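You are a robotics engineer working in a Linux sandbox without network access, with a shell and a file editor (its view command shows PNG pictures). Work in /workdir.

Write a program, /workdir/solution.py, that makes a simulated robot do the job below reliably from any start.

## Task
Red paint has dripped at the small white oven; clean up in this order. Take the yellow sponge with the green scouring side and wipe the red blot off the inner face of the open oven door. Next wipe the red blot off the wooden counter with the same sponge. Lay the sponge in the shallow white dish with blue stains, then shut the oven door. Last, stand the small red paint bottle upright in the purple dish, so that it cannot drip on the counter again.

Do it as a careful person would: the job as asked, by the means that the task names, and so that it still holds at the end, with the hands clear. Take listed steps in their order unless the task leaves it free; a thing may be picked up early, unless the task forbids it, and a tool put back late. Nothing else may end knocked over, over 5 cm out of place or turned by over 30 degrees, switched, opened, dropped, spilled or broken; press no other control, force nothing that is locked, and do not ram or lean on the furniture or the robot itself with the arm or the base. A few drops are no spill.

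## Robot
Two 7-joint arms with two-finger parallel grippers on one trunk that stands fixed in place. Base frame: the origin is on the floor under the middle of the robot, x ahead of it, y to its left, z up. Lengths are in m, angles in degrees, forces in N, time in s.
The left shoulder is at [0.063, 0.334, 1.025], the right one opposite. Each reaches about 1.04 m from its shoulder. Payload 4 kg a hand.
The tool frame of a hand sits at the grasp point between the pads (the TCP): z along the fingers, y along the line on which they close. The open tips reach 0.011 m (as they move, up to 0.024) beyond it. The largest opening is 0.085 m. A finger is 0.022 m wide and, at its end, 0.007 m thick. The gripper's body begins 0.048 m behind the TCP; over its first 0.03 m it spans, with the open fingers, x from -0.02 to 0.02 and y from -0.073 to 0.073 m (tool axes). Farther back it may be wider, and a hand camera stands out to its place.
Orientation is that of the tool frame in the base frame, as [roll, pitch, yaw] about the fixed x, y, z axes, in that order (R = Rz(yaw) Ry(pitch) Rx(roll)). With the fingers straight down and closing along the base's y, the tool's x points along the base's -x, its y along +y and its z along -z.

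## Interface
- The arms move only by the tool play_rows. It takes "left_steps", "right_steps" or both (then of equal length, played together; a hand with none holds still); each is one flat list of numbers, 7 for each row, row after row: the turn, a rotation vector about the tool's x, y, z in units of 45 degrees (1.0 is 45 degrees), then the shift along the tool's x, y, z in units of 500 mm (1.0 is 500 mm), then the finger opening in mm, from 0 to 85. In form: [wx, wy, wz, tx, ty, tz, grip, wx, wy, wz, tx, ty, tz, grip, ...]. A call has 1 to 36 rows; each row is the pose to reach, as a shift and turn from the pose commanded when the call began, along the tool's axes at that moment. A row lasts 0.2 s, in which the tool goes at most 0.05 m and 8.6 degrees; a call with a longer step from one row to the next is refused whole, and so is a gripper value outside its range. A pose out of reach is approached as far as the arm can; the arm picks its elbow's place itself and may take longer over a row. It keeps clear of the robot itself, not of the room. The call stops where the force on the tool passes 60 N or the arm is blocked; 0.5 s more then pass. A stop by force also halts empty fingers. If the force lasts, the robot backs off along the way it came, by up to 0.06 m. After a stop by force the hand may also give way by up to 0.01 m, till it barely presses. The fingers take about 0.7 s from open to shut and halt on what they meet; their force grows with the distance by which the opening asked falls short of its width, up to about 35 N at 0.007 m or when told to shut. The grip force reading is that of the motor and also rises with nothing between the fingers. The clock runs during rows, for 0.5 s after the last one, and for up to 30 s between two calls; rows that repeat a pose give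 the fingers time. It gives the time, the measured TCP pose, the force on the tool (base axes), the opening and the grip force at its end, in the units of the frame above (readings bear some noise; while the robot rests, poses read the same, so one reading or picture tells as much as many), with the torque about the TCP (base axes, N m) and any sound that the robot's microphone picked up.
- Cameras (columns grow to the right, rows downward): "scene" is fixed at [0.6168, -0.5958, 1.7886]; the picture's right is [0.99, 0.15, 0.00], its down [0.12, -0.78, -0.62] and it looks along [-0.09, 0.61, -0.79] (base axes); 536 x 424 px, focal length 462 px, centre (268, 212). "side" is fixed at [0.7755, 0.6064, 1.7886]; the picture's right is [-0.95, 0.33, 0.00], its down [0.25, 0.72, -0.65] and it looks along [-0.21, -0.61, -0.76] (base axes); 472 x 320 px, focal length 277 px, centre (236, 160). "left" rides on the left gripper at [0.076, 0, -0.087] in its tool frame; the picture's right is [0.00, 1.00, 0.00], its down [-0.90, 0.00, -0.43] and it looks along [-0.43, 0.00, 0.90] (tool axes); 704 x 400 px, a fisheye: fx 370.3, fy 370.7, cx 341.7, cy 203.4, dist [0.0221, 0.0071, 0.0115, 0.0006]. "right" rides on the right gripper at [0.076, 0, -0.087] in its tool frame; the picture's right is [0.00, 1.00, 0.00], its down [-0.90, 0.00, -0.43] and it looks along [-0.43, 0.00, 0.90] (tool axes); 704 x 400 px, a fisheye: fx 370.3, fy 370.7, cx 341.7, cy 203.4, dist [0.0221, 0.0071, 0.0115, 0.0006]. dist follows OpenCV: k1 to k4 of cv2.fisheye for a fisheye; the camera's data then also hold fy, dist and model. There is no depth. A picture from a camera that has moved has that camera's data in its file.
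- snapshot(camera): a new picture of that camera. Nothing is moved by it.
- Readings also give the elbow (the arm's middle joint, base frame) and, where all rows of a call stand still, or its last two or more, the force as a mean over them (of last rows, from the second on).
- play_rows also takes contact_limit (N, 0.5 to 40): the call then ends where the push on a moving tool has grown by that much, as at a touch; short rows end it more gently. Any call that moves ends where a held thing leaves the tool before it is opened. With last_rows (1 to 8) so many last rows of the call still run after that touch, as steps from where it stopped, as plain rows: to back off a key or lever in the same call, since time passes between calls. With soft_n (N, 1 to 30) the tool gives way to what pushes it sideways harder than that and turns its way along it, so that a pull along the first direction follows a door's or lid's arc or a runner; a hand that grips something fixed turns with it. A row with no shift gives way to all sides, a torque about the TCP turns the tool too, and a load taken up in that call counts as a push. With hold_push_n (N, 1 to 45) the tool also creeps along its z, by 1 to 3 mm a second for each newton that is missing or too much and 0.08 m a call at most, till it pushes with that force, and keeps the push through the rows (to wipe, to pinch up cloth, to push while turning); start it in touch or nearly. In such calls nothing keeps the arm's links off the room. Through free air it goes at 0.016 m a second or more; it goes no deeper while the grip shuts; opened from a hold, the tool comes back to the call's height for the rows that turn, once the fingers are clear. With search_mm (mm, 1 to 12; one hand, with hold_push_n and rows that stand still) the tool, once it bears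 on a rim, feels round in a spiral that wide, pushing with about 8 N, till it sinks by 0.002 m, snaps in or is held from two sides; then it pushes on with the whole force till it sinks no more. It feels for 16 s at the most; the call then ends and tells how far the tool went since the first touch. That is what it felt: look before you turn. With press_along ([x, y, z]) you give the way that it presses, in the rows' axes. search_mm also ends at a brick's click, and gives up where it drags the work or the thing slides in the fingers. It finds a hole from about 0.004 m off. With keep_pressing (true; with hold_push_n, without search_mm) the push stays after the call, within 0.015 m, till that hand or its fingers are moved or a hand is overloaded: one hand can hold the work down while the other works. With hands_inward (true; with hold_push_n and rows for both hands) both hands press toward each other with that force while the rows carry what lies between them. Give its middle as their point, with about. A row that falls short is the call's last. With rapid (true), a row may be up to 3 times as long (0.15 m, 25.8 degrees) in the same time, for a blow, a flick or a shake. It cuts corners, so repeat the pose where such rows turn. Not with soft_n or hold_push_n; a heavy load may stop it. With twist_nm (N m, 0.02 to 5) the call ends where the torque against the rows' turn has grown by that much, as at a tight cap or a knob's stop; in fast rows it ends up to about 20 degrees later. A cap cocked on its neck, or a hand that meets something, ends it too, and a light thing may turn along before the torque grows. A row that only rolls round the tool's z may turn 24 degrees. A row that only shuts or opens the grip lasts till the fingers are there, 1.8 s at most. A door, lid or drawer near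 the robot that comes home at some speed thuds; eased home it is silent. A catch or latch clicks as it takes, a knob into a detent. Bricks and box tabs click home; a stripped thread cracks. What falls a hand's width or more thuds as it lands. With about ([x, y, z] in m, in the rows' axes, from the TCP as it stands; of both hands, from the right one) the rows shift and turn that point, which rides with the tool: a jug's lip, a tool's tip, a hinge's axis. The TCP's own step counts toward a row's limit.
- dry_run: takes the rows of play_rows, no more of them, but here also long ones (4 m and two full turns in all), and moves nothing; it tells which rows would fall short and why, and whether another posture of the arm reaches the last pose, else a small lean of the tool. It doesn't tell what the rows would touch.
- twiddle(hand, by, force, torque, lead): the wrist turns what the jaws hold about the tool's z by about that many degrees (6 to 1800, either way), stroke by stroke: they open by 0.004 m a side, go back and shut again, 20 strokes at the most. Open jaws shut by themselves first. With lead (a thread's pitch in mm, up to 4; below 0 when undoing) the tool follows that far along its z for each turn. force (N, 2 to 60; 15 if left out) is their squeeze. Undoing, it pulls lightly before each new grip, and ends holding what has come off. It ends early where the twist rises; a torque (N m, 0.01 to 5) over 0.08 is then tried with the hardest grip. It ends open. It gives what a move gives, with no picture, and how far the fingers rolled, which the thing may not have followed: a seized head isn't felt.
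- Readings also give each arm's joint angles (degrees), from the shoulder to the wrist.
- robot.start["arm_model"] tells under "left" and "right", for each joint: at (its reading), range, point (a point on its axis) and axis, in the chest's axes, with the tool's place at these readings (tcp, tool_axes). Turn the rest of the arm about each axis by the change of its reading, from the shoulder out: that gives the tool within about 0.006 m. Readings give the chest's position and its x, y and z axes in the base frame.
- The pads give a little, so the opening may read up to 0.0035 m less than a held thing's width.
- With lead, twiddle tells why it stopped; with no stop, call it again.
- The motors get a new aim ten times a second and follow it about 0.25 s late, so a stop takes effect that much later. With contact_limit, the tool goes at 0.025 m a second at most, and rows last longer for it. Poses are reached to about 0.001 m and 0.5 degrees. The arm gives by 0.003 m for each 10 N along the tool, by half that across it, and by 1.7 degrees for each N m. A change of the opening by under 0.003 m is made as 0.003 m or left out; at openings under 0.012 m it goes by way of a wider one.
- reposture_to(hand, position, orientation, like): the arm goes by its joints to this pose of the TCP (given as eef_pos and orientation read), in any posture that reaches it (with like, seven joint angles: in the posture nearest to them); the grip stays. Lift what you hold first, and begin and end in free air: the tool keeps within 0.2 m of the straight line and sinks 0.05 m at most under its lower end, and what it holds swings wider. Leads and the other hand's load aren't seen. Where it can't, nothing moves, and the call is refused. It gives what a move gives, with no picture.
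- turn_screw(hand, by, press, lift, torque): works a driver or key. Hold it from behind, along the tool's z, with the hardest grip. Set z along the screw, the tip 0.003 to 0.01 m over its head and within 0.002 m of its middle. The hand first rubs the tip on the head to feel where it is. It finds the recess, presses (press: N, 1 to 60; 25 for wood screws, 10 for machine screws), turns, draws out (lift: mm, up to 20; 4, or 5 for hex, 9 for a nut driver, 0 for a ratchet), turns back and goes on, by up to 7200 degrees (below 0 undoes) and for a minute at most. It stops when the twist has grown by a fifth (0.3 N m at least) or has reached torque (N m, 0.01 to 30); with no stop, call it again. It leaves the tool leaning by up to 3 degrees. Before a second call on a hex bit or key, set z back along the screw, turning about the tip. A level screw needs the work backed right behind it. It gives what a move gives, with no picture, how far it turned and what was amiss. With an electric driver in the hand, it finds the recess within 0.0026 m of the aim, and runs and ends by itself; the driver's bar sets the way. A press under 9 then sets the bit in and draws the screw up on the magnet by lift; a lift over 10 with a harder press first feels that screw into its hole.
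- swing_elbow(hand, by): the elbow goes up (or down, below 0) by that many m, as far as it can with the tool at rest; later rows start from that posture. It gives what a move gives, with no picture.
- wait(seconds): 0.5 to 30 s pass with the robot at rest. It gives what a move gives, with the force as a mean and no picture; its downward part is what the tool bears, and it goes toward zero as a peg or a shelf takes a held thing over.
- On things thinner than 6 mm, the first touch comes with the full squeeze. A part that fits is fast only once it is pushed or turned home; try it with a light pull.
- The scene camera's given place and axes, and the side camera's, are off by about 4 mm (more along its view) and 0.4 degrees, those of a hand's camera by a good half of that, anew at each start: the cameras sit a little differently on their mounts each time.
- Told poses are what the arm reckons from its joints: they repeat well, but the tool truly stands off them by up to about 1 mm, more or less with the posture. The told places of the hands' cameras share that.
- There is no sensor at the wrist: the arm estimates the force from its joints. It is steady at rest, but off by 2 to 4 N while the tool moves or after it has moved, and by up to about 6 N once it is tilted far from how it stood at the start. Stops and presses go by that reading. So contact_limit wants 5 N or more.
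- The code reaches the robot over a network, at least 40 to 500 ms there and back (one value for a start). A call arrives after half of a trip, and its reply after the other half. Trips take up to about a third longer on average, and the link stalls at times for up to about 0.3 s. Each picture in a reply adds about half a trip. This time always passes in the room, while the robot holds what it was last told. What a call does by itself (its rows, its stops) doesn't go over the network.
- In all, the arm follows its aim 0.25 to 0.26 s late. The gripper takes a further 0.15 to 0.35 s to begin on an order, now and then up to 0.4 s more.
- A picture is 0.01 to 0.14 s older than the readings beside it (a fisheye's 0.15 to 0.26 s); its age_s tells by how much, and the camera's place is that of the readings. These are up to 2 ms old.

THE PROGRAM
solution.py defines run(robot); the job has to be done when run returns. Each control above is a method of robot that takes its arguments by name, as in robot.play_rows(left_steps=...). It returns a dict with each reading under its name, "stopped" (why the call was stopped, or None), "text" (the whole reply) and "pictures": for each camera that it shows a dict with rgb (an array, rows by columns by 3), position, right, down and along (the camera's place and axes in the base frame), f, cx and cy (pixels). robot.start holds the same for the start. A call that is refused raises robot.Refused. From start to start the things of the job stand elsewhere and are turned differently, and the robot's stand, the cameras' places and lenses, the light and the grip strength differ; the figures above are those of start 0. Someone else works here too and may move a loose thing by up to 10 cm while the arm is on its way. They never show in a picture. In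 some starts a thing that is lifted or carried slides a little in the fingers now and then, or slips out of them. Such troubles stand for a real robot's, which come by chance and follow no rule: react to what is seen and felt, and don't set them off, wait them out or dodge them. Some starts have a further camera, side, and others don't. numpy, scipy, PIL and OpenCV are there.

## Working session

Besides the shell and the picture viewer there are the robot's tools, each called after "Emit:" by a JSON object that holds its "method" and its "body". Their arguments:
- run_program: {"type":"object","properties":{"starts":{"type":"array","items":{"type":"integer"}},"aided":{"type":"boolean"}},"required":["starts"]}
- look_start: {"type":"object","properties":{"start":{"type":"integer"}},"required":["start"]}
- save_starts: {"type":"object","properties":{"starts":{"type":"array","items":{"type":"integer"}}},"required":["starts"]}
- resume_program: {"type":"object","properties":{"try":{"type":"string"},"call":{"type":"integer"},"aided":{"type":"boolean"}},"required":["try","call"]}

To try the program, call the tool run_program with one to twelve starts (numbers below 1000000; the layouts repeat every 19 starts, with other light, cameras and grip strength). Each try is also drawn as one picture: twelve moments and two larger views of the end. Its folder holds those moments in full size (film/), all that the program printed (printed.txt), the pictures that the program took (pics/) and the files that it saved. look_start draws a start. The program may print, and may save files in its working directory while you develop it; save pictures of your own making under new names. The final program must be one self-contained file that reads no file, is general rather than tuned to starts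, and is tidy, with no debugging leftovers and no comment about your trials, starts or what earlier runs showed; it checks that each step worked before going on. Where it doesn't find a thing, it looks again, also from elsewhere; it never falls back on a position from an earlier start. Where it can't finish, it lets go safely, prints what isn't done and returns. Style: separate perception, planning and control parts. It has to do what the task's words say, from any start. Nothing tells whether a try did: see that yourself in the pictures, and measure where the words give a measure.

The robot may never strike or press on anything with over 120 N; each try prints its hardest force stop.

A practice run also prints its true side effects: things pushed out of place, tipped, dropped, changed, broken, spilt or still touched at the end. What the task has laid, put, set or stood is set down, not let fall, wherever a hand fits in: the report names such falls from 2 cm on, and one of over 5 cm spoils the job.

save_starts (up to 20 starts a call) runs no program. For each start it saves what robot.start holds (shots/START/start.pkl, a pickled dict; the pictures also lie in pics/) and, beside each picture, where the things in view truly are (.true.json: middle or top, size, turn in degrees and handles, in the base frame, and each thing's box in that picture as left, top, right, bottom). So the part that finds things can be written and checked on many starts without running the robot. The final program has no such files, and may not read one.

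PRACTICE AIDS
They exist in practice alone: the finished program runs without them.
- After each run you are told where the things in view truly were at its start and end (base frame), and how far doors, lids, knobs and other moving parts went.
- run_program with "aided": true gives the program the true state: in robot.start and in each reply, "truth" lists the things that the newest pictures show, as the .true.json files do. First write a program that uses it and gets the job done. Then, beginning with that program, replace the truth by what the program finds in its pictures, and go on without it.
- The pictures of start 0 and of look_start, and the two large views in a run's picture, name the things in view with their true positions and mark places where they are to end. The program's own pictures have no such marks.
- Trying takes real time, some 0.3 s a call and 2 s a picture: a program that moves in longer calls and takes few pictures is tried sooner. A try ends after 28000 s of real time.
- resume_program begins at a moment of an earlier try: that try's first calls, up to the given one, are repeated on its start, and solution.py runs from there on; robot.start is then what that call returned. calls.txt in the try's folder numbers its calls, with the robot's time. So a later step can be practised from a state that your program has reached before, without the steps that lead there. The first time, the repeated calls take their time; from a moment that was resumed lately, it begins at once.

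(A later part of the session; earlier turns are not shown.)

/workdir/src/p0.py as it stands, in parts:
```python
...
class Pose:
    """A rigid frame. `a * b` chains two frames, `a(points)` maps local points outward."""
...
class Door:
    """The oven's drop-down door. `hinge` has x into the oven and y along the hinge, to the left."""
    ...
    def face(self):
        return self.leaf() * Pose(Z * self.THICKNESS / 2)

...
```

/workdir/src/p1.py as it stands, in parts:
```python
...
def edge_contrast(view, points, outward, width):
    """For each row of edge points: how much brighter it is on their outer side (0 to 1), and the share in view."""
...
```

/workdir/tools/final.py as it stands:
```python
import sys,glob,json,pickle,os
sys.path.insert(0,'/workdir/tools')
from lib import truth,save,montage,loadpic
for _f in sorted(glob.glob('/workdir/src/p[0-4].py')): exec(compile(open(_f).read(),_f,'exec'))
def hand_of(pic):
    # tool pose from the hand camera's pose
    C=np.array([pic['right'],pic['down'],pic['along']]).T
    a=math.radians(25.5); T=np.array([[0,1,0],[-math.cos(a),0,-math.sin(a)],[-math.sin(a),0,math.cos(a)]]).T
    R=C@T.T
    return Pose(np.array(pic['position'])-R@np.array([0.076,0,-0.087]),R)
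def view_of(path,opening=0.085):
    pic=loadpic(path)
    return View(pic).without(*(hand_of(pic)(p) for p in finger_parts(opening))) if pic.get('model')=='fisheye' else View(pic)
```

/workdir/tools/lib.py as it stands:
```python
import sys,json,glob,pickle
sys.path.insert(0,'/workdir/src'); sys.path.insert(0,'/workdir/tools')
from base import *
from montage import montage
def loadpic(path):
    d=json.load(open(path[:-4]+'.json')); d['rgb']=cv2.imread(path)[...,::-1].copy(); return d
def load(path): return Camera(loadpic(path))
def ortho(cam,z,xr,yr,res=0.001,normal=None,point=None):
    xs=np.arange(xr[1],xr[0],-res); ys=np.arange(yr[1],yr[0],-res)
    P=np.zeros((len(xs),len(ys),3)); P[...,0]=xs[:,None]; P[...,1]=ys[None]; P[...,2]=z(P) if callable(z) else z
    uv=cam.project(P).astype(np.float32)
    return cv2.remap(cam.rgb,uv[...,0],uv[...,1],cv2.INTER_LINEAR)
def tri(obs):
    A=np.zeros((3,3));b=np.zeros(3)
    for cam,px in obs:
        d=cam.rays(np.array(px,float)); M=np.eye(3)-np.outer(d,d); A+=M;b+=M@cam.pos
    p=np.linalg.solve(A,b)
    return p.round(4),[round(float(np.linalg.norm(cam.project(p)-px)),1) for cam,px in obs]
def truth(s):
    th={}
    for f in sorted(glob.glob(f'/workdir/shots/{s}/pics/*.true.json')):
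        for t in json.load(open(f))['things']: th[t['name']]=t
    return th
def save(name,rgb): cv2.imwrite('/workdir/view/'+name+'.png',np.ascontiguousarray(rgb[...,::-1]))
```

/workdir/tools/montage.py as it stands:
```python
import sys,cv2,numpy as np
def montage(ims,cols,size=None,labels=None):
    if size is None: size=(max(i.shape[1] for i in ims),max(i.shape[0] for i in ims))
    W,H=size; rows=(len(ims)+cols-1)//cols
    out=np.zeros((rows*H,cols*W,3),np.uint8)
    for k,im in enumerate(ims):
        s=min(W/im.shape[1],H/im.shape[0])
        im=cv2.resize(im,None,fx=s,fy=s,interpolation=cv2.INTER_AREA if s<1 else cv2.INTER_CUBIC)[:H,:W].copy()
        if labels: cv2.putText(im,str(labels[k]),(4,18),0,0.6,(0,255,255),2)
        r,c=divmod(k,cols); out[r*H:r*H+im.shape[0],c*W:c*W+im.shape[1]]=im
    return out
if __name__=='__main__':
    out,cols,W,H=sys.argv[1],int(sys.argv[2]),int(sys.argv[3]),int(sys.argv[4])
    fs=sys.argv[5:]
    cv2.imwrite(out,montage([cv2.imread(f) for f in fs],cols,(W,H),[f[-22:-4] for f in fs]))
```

View /workdir/view/a.png

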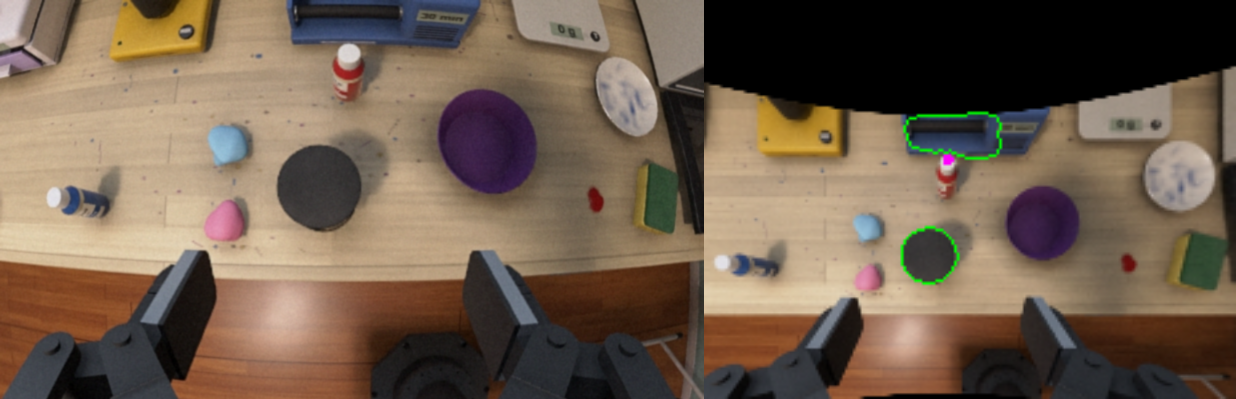

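```bash
cd /workdir; f(){ grep -v MOVED runs/012_start$1/log.txt | sed -E "s/\{'centre.*//; s/q \[[^]]*\]//; s/cpu.*//" | awk -v a=$2 -v b=$3 '{n=substr($1,2)+0; if(n>=a&&n<=b) print}' | cut -c1-150; }; f 44 14 26; echo; f 44 66 84; echo 45; f 45 9 26; echo 55; f 55 9 14
```

```text
#14 t34.2 HELD sponge true-believed(tool mm) [-2.0, 2.0, 3.0] 
#14 t34.2 refit_held mid [1.0, -0.0, 3.0] turn -0 
#15 t39.1    r play 19  [0.6455, -0.4329, 1.037] F [1.0, -2.4, -0.3] gap 0.041 4.6 
#16 t39.1 HELD sponge true-believed(tool mm) [-6.0, 1.0, 6.0] 
#16 t39.1 refit_held mid [1.0, 0.0, 1.0] turn 1 
#16 t39.1 red_marks marks 3140 seen 0.66 
#17 t42.8    r play 14  [0.6451, -0.1821, 1.0373] F [2.5, -0.3, -0.3] gap 0.041 4.4 
#18 t42.8 HELD sponge true-believed(tool mm) [-7.0, 1.0, 6.0] 
#18 t42.8 refit_held mid [-0.0, 0.0, -0.0] turn -1 
#18 t42.8 red_marks marks 2879 seen 0.67 
#18 t42.8 plan_strokes Pose([0.629, -0.307, 0.986] h-0 l13)..Pose([0.613, -0.277, 0.988] h-0 l13) 
#19 t45.6    r play 9  [0.6317, -0.3075, 1.0109] F [1.4, -1.4, -1.6] gap 0.041 4.7 
#20 t47.7    r play 12 {'contact_limit': 6} [0.63, -0.3065, 0.9932] F [0.0, 0.2, 2.2] gap 0.0414 5.7  stopped in row 8 (right hand): the force on the 
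#21 t55.6    r play 36 {'hold_push_n': 3.5} [0.6129, -0.2898, 0.9936] F [1.0, -2.2, 4.0] gap 0.0414 5.4 
#22 t63.2    r play 35 {'hold_push_n': 3.5} [0.6303, -0.3061, 0.9914] F [3.1, -1.3, 2.2] gap 0.0414 5.6 
#23 t64.4    r play 3  [0.6336, -0.3057, 1.024] F [0.2, 0.5, 0.5] gap 0.041 4.8 
#24 t66.9    r play 9  [0.644, -0.4323, 1.0377] F [2.0, -2.2, 0.0] gap 0.041 4.9 
#25 t66.9 HELD sponge true-believed(tool mm) [-6.0, 2.0, 6.0] 
#25 t66.9 refit_held mid [1.0, 0.0, 0.0] turn -1 
#25 t66.9 red_marks marks 0 seen 0.67 
#26 t71.3    r play 17  [0.6143, -0.0908, 1.019] F [0.4, -0.3, 0.2] gap 0.041 3.9 

#66 t188.2    r play 4  [0.6832, 0.1869, 1.0349] F [-0.3, -1.4, -0.1] gap 0.041 4.3 
#67 t190.4    r play 8  [0.5753, 0.1886, 0.9978] F [0.7, -2.9, 1.3] gap 0.041 4.2 
#68 t190.4 HELD sponge true-believed(tool mm) [-4.0, 1.0, 7.0] 
#68 t190.4 refit_held mid [1.0, 0.0, -1.0] turn -0 
#68 t190.4 find_dish Dish([0.769, -0.048] 0.020) 
#69 t194.7    r play 16  [0.6424, -0.0482, 0.9971] F [0.4, -2.2, -0.1] gap 0.041 4.3 
#70 t194.7 HELD sponge true-believed(tool mm) [-4.0, 2.0, 4.0] 
#70 t194.7 refit_held mid [0.0, -0.0, 0.0] turn 0 
#70 t194.7 find_dish Dish([0.7, 0.188] 0.020) 
#71 t198.9    r play 15  [0.5746, 0.188, 0.9966] F [0.9, -1.8, 0.3] gap 0.041 4.8 
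#72 t198.9 HELD sponge true-believed(tool mm) [-4.0, 2.0, 5.0] 
#72 t198.9 refit_held mid [-1.0, -0.0, -3.0] turn -4 
#72 t198.9 find_dish Dish([0.768, -0.048] 0.020) 
#72 t198.9 plan_setting Pose([0.755, -0.049, 0.944] h10 l31) 
#73 t204.1    r play 20  [0.7556, -0.0482, 0.9828] F [2.7, -3.4, 0.4] gap 0.041 5.1 
#74 t204.1 HELD sponge true-believed(tool mm) [-3.0, 2.0, 3.0] 
#74 t204.1 refit_held mid [0.0, 0.0, 3.0] turn 4 
#74 t204.1 find_dish Dish([0.78, -0.045] 0.020) 
#74 t204.1 plan_setting Pose([0.77, -0.047, 0.942] h10 l27) 
#75 t205.9    r play 4  [0.77, -0.0471, 0.9617] F [0.9, -0.5, 0.4] gap 0.041 4.1 
#76 t208.0    r play 11 {'contact_limit': 5} [0.7708, -0.0466, 0.9481] F [-1.7, -1.4, 4.3] gap 0.0414 5.8  stopped in row 7 (right hand): the force on
#77 t209.8    r play 4  [0.7695, -0.0474, 0.9467] F [1.4, -1.8, 0.6] gap 0.0703 0.1 
#78 t211.2    r play 4  [0.7697, -0.0469, 0.9965] F [-0.5, -1.8, 1.0] gap 0.0703 0.2 
#79 t213.0    r play 6  [0.7206, -0.0457, 1.0602] F [-0.2, -0.3, -0.1] gap 0.0703 0.1 
#80 t213.0 find_sponge Sponge([0.776, -0.044, 0.907] yaw -168 up [0.0, 0.0, 1.0] h32) 
#81 t213.0 find_dish Dish([0.771, -0.047] 0.020) 
#82 t217.6    r play 11  [0.4983, -0.1446, 1.0314] F [-0.3, -1.7, 0.4] gap 0.0 34.6 
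#83 t219.4    r play 6  [0.4985, -0.1451, 0.9288] F [-0.5, -2.6, 0.3] gap 0.0 34.7 
#84 t226.3    r play 31  [0.7242, -0.1464, 1.1443] F [1.3, -1.9, 0.1] gap 0.0 34.4 
45
#9 t20.5 find_door None 
#10 t25.5    r play 6  [0.5799, -0.1801, 1.2502] F [-1.0, 1.4, -0.4] gap 0.0851 0.1 
#11 t25.5 find_door None 
#12 t28.4    r play 7  [0.5791, -0.0595, 1.2498] F [0.0, 0.0, -1.7] gap 0.0851 0.1 
#13 t28.4 find_door None 
#14 t31.8    r play 10  [0.5806, -0.3009, 1.2505] F [-0.3, 2.0, -1.3] gap 0.0851 0.0 
#15 t31.8 find_door Door([0.789, -0.332] 0.5) 
#15 t31.8 find_dish Dish([0.771, -0.049] 0.020) 
#15 t31.8 find_dish Dish([0.718, 0.237] 0.036) 
#15 t31.8 find_bottle Bottle([0.605, 0.303, 0.9] yaw 0 up [0.0, 0.0, 1.0]) 
#15 t31.8 find_sponge Sponge([0.647, -0.09, 0.9] yaw 78 up [0.0, 0.0, 1.0] h32) 
#15 t31.8 find_blot Blot([0.632, -0.313, 0.948] 0.026) 
#15 t31.8 find_blot Blot([0.612, 0.032, 0.9] 0.018) 
#16 t35.2    l play 4  [0.5398, 0.3398, 1.23] F [-1.5, 0.4, -1.4] gap 0.0851 0.1 
#17 t38.2    r play 12  [0.587, -0.09, 1.0598] F [-0.2, 0.7, -1.1] gap 0.0851 0.1 
#18 t38.2 find_sponge Sponge([0.645, -0.091, 0.9] yaw 80 up [0.0, 0.0, 1.0] h32) 
#18 t38.2 plan_sponge_grasp Grasp(Pose([0.643, -0.101, 0.936] h80 l30) slide 0.000 clear 0.022) 
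#19 t42.3    r play 14  [0.6434, -0.1019, 0.9862] F [-1.1, 2.4, 0.3] gap 0.0762 0.2 
#20 t42.3 find_sponge Sponge([0.646, -0.091, 0.9] yaw 78 up [0.0, 0.0, 1.0] h32) 
#20 t42.3 plan_sponge_grasp Grasp(Pose([0.644, -0.101, 0.936] h78 l30) slide 0.000 clear 0.021) 
#21 t43.7    r play 2  [0.6433, -0.1005, 0.9717] F [-0.7, 0.3, -0.1] gap 0.0762 0.0 
#22 t46.1    r play 9 {'contact_limit': 8} [0.6438, -0.1013, 0.9359] F [-0.7, 1.0, 0.2] gap 0.0762 0.0 
#23 t48.1    r play 4  [0.6441, -0.1019, 0.9391] F [-2.2, 0.5, 3.0] gap 0.0422 5.9 
#24 t49.9    r play 6  [0.644, -0.1013, 0.9689] F [-0.6, 2.0, -1.8] gap 0.0414 4.0 
#25 t49.9 HELD sponge true-believed(tool mm) [-1.0, 1.0, 6.0] 
#25 t49.9 refit_held mid [0.0, 1.0, 6.0] turn 0 
#26 t53.4    r play 18  [0.6435, -0.3611, 1.0286] F [-1.4, 2.2, -0.4] gap 0.0403 0.0  stopped in row 13 (right hand): the held thing left the tool; th
55
#9 t25.7    l play 4  [0.5403, 0.3405, 1.2302] F [-1.1, -0.3, 0.1] gap 0.0851 0.1 
#10 t28.2    r play 9  [0.5084, -0.0403, 1.0599] F [-2.6, 0.7, 0.6] gap 0.0851 0.0 
#11 t28.2 find_sponge Sponge([0.566, -0.044, 0.9] yaw -24 up [0.0, 0.0, 1.0] h32) 
#11 t28.2 plan_sponge_grasp Grasp(Pose([0.557, -0.04, 0.936] h-24 l30) slide 0.002 clear 0.013) 
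#12 t31.0    r play 7  [0.5562, -0.0396, 0.9866] F [-2.0, -0.4, -0.2] gap 0.0762 0.1 
#13 t31.0 find_sponge Sponge([0.566, -0.044, 0.9] yaw 158 up [0.0, 0.0, 1.0] h32) 
#13 t31.0 plan_sponge_grasp Grasp(Pose([0.556, -0.04, 0.936] h-22 l30) slide 0.000 clear 0.012) 
#14 t32.4    r play 2  [0.5561, -0.0401, 0.9708] F [-1.2, -0.4, 1.1] gap 0.0762 0.1 
```

```bash
cd /workdir; ls runs/012_start45/pics/*.png | sed -n 4,14p | xargs -n1 basename | tr '\n' ' '; ls runs/012_start44/pics/*.png | xargs -n1 basename | tr '\n' ' '; grep -n "find_dish" runs/012_start44/log.txt | cut -c1-80
```

```text
000_side.png 005_left.png 006_right.png 008_right.png 009_left.png 010_scene.png 011_side.png 013_right.png 016_right.png 018_right.png 022_right.png 000_left.png 000_right.png 000_scene.png 000_side.png 005_left.png 006_right.png 010_right.png 012_right.png 018_right.png 021_right.png 023_right.png 033_right.png 036_right.png 046_right.png 057_right.png 067_right.png 077_right.png 079_right.png 082_right.png 084_right.png 086_right.png 090_right.png 092_right.png 095_right.png 097_right.png 104_right.png 105_right.png 113_right.png 115_left.png 118_left.png 122_left.png 124_left.png 126_left.png 133_left.png 134_left.png 8:#4 t17.6 find_dish Dish([0.772, -0.046] 0.020) cpu 0.2
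9:#4 t17.6 find_dish Dish([0.694, 0.222] 0.036) cpu 0.1
118:#59 t173.2 find_dish Dish([0.7, 0.189] 0.020) cpu 0.1
124:#61 t177.7 find_dish Dish([0.769, -0.048] 0.020) cpu 0.1
130:#63 t182.0 find_dish Dish([0.7, 0.189] 0.020) cpu 0.2
136:#65 t186.5 find_dish None cpu 0.0
142:#68 t190.4 find_dish Dish([0.769, -0.048] 0.020) cpu 0.2
148:#70 t194.7 find_dish Dish([0.7, 0.188] 0.020) cpu 0.2
154:#72 t198.9 find_dish Dish([0.768, -0.048] 0.020) cpu 0.2
161:#74 t204.1 find_dish Dish([0.78, -0.045] 0.020) cpu 0.0
174:#81 t213.0 find_dish Dish([0.771, -0.047] 0.020) cpu 0.0
209:#98 t248.2 find_dish Dish([0.693, 0.221] 0.036) cpu 0.2
215:#100 t250.8 find_dish Dish([0.693, 0.22] 0.036) cpu 0.0
232:#107 t260.7 find_dish Dish([0.693, 0.221] 0.036) cpu 0.0
```

```bash
cd /workdir; python3 tools/montage.py view/a.png 2 640 364 runs/012_start45/pics/006_right.png runs/012_start45/pics/018_right.png runs/012_start44/pics/079_right.png runs/012_start44/pics/097_right.png
```

```text
(no output)
```

View /workdir/view/a.png

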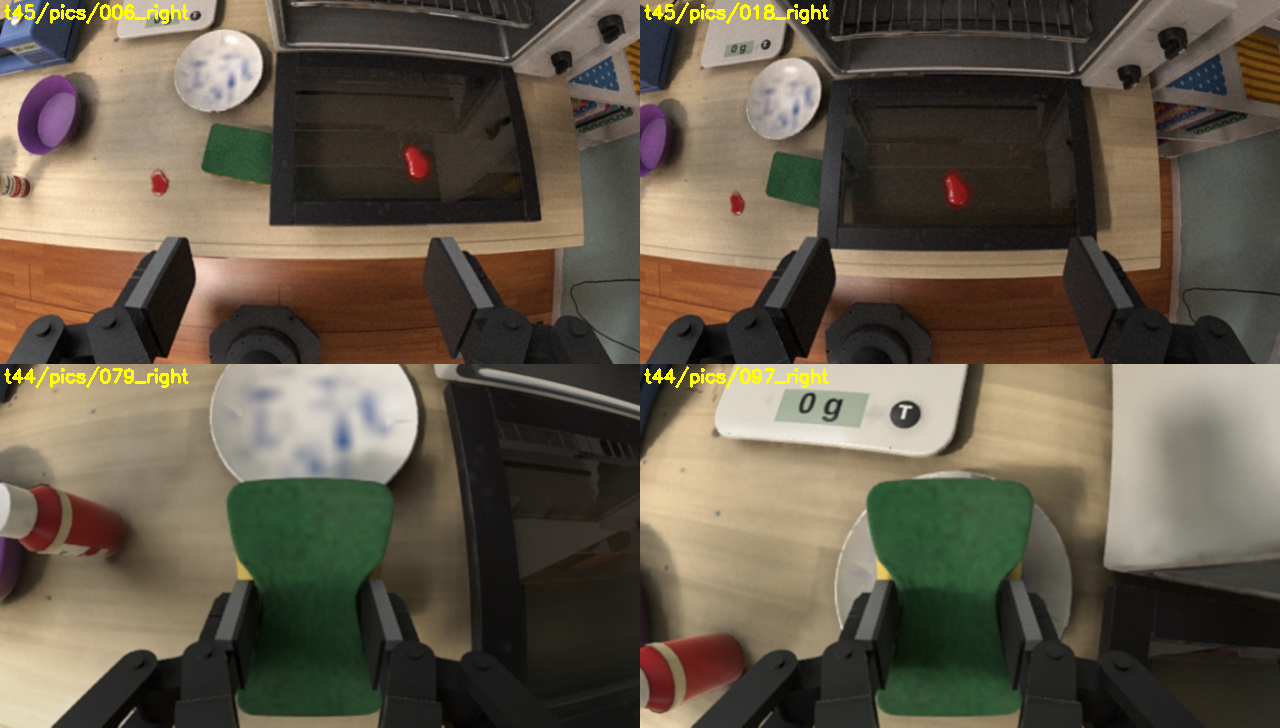

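```bash
cd /workdir; grep -H "MOVED sponge" runs/012_*/log.txt | awk '{print $1,$5,$6,$9,$10}' | tr -d "[],'" | awk '{d=sqrt(($2-$4)^2+($3-$5)^2); if (d>0.012 && $4<0.72) print $1,$2,$3,$4,$5}' | sed 's/runs.012_//;s/.log.txt//' | tr '\n' ';'; cat > tools/t5.py <<'E'
from final import *
v=view_of('/workdir/runs/012_start45/pics/006_right.png')
along, across = np.linspace(-Door.LENGTH + 0.01, -0.03, 12), np.linspace(-0.16, 0.16, 16)
edges = [(np.stack([across * 0 - Door.LENGTH, across, across * 0], 1), -X)]+[(np.stack([along, along * 0 + side * Door.WIDTH / 2, along * 0], 1), side * Y) for side in (1,-1)]
print()
for y in np.arange(-0.345,-0.295,0.004):
    d=Door(Pose((0.788,y,0.922))); print(round(y,3),[np.round([edge_contrast(v,d.face(p)[None],d.face.R@o,w)[0][0] for p,o in edges],2).tolist() for w in (0.009,0.004)])
E
cd tools; python3 t5.py
```

```text
start45:#28 0.647 -0.088 0.697 -0.272;start48:#13 0.61 -0.132 0.631 -0.12;start49:#16 0.61 -0.115 0.595 -0.1;start49:#38 0.589 -0.105 0.602 -0.092;start49:#46 0.602 -0.092 0.624 -0.068;start51:#14 0.602 -0.1 0.605 -0.079;start51:#21 0.605 -0.079 0.629 -0.041;start52:#13 0.548 -0.101 0.579 -0.07;start54:#14 0.607 -0.175 0.599 -0.16;start54:#20 0.599 -0.16 0.627 -0.113;
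-0.345 [[0.9, 0.14, 0.06], [0.9, 0.07, 0.02]]
-0.341 [[0.9, 0.22, 0.07], [0.9, 0.18, 0.04]]
-0.337 [[0.9, 0.22, 0.11], [0.9, 0.2, 0.04]]
-0.333 [[0.94, 0.22, 0.17], [0.94, 0.12, 0.05]]
-0.329 [[0.97, 0.18, 0.42], [0.97, 0.02, 0.11]]
-0.325 [[0.97, 0.06, 0.93], [0.97, 0.06, 0.22]]
-0.321 [[0.97, 0.08, 0.95], [0.97, 0.05, 0.85]]
-0.317 [[0.97, 0.71, 0.94], [0.97, 0.04, 0.92]]
-0.313 [[0.97, 0.67, 0.93], [0.97, 0.63, 0.43]]
-0.309 [[0.97, 0.59, 0.67], [0.97, 0.68, 0.04]]
-0.305 [[0.97, 0.59, 0.03], [0.97, 0.29, 0.02]]
-0.301 [[0.97, 0.42, 0.0], [0.97, 0.03, 0.05]]
-0.297 [[0.97, 0.12, 0.03], [0.97, 0.04, 0.0]]
```

```bash
cd /workdir; for d in runs/012_*; do echo -n "$(basename $d) "; grep -E "HELD bottle|refit" $d/log.txt | grep -v "0.6[05]*, 0.[67]7" | grep -A1 "HELD bottle" | grep -v '^--' | sed -E "s/.*tool mm\) //; s/\{'centre.*'tilt': ([0-9]+).*/t\1/; s/.*refit_held mid /r/; s/cpu.*/|/; s/\.0//g; s/, /,/g" | tr '\n' ' '; echo; done; for d in runs/012_*; do echo -n "$(basename $d) "; grep -E "HELD sponge" $d/log.txt | sed -E "s/.*tool mm\) //; s/ \{.*//; s/\.0//g; s/, /,/g" | tr '\n' ' '; echo; done; f(){ grep -v "MOVED [^s]" runs/012_start$1/log.txt | sed -E "s/q \[[^]]*\]//; s/cpu.*//" | awk -v a=$2 -v b=$3 '{n=substr($1,2)+0; if(n>=a&&n<=b) print}' | cut -c1-230; }; f 45 26 36; f 55 15 17
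```

```text
012_start44 [-3,-0,-2] t0 r[0,-0,-5] turn 5 | [-1,0,-7] t0 r[0,0,0] turn 1 | [-1,0,-6] t6 r[-0,0,-0] turn -1 | 
012_start45 [-2,0,-1] t0 [111,-391,86] t0 r[1,0,0] turn 3 | [-3,1,-2] t0 r[1,-0,0] turn 2 | [-4,1,-1] t5 r[-2,0,-3] turn -2 | 
012_start46 
012_start47 
012_start48 
012_start49 [-1,-0,0] t0 r[-0,0,-1] turn 1 | [-0,0,-1] t0 r[-0,0,0] turn 0 | [-1,-0,-1] t1 r[0,-1,-2] turn 1 | 
012_start50 [-1,1,-1] t0 r[1,-0,0] turn 2 | [-2,0,-2] t0 r[0,0,0] turn 1 | [-2,1,-1] t3 r[-0,0,-0] turn -1 | 
012_start51 [3,1,1] t0 r[1,-0,-1] turn 3 | [2,1,0] t1 [-28,-440,45] t0 r[-0,-0,-1] turn -0 | [3,0,-1] t3 r[-0,0,-0] turn -1 | 
012_start52 [0,1,-0] t0 r[1,-0,0] turn 2 | [-0,2,0] t1 r[-0,-0,-0] turn -1 | [-0,2,-0] t1 r[-1,0,1] turn -2 | 
012_start53 [-2,1,-1] t0 r[-1,0,-0] turn -2 | [-1,1,-1] t1 r[1,0,0] turn 2 | [-2,0,-1] t0 r[-0,0,-0] turn -1 | 
012_start54 [-3,-1,-2] t1 r[1,1,0] turn 4 | [-5,-1,-3] t1 r[-3,0,2] turn -4 | [-3,-0,1] t1 r[0,-0,0] turn 0 | 
012_start55 [-1,1,-0] t0 r[-2,-0,2] turn -2 | [0,1,1] t0 r[0,0,0] turn 0 | [-0,1,2] t2 r[0,0,0] turn -0 | 
012_start44 [-2,2,3] [-6,1,6] [-7,1,6] [-6,2,6] [-7,1,7] [-5,1,6] [-5,1,7] [-5,1,6] [-4,2,6] [-5,1,6] [-4,1,7] [-3,2,5] [-5,2,5] [-4,1,7] [-4,2,4] [-4,2,5] [-3,2,3] 
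012_start45 [-1,1,6] [3,-1,4] [-6,-1,11] [-7,-0,11] [-7,-0,10] [-7,-0,10] [-6,-1,11] [-6,-1,11] [-6,-1,10] [-6,-1,11] [-6,-2,11] [-6,-1,11] 
012_start46 
012_start47 
012_start48 [1,-2,5] [-1,-1,5] [-2,-2,6] [-2,-2,7] [-3,-2,7] [-1,-2,6] [-2,-2,5] [-1,-1,6] [-2,-2,6] [-2,-2,5] [-1,-2,6] [-2,-2,6] [-2,-2,6] 
012_start49 [-2,0,5] [-4,1,6] [-4,0,6] [-4,1,6] [-4,0,6] [-3,1,6] [-4,0,6] [-3,1,7] [-3,0,7] 
012_start50 [-3,1,4] [-7,2,7] [-6,2,11] [-6,2,10] [-5,2,9] [-5,2,9] [-5,2,9] [-5,2,9] [-4,2,9] [-4,2,9] [-5,2,9] 
012_start51 [-1,1,4] [-6,2,7] [-6,2,7] [-6,0,7] [-6,1,8] [-6,1,8] [-5,1,9] 
012_start52 [-3,1,4] [-5,1,7] [-7,1,9] [-8,0,10] [-6,1,6] [-6,1,7] [-5,1,5] 
012_start53 [4,-1,7] [-0,-2,7] [-1,-2,8] [-1,-1,8] [-2,-1,7] [-1,-1,8] [-0,-1,7] [-0,-1,7] [-1,-1,7] [-0,-2,8] [-0,-1,7] [-1,-2,7] 
012_start54 [-3,1,3] [-6,1,6] [-6,1,3] [-6,1,4] [-6,1,5] [-6,1,4] [-7,1,5] 
012_start55 [-2,-0,8] [-3,1,11] [-4,0,11] [-5,-0,12] [-5,0,12] [-5,0,12] [-5,1,12] [-4,1,12] [-4,1,11] [-5,1,11] [-4,0,12] 
#26 t53.4    r play 18  [0.6435, -0.3611, 1.0286] F [-1.4, 2.2, -0.4] gap 0.0403 0.0  stopped in row 13 (right hand): the held thing left the tool; the commanded pose is now the measured one
#27 t55.8    r play 6  [0.5832, -0.3612, 1.0604] F [-0.4, 2.3, -1.2] gap 0.0847 0.1 
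#28 t55.8 MOVED sponge [0.647, -0.088, 0.94] {'centre': [0.697, -0.272, 0.957], 'corners': [[0.734, -0.231, 0.965], [0.645, -0.255, 0.951], [0.661, -0.313, 0.948], [0.75, -0.289, 0.963]], 'top_z': 0.978}
#28 t55.8 find_sponge Sponge([0.699, -0.268, 0.939] yaw -166 up [0.13, 0.0, 0.99] h32) 
#29 t58.1    r play 7  [0.6411, -0.2677, 1.0591] F [0.0, 1.4, -1.6] gap 0.0847 0.0 
#30 t58.1 find_sponge Sponge([0.694, -0.272, 0.94] yaw 14 up [0.13, 0.0, 0.99] h32) 
#30 t58.1 plan_sponge_grasp Grasp(Pose([0.689, -0.275, 0.977] h14 l23) slide 0.000 clear 0.019) 
#31 t60.5    r play 6  [0.6892, -0.2752, 1.0269] F [-1.7, 1.5, -0.5] gap 0.0759 0.0 
#32 t60.5 find_sponge Sponge([0.692, -0.273, 0.94] yaw 14 up [0.13, 0.0, 0.99] h32) 
#32 t60.5 plan_sponge_grasp Grasp(Pose([0.687, -0.276, 0.978] h13 l23) slide 0.000 clear 0.019) 
#33 t61.9    r play 2  [0.6867, -0.276, 1.014] F [0.1, 1.2, -0.7] gap 0.0759 0.1 
#34 t64.5    r play 10 {'contact_limit': 8} [0.6871, -0.2746, 0.9768] F [0.1, 0.6, 1.1] gap 0.0759 0.1 
#35 t66.5    r play 4  [0.687, -0.2745, 0.9804] F [-1.0, 1.1, 3.8] gap 0.0422 6.9 
#36 t68.3    r play 6  [0.6864, -0.2748, 1.0099] F [-0.9, 0.9, -0.6] gap 0.0414 5.3 
#15 t34.1    r play 9 {'contact_limit': 8} [0.5565, -0.0393, 0.9649] F [-2.1, 0.5, 1.7] gap 0.0762 0.3  stopped in row 5 (right hand): the force on the tool changed by as much as was asked; the commanded pose now lies on the row's
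#16 t35.7    r play 5  [0.5237, -0.0265, 1.0248] F [-0.1, 0.0, 0.4] gap 0.0762 0.0 
#17 t38.3    r play 6  [0.5063, -0.0436, 1.0605] F [-1.7, 0.9, 0.1] gap 0.0851 0.1 
```

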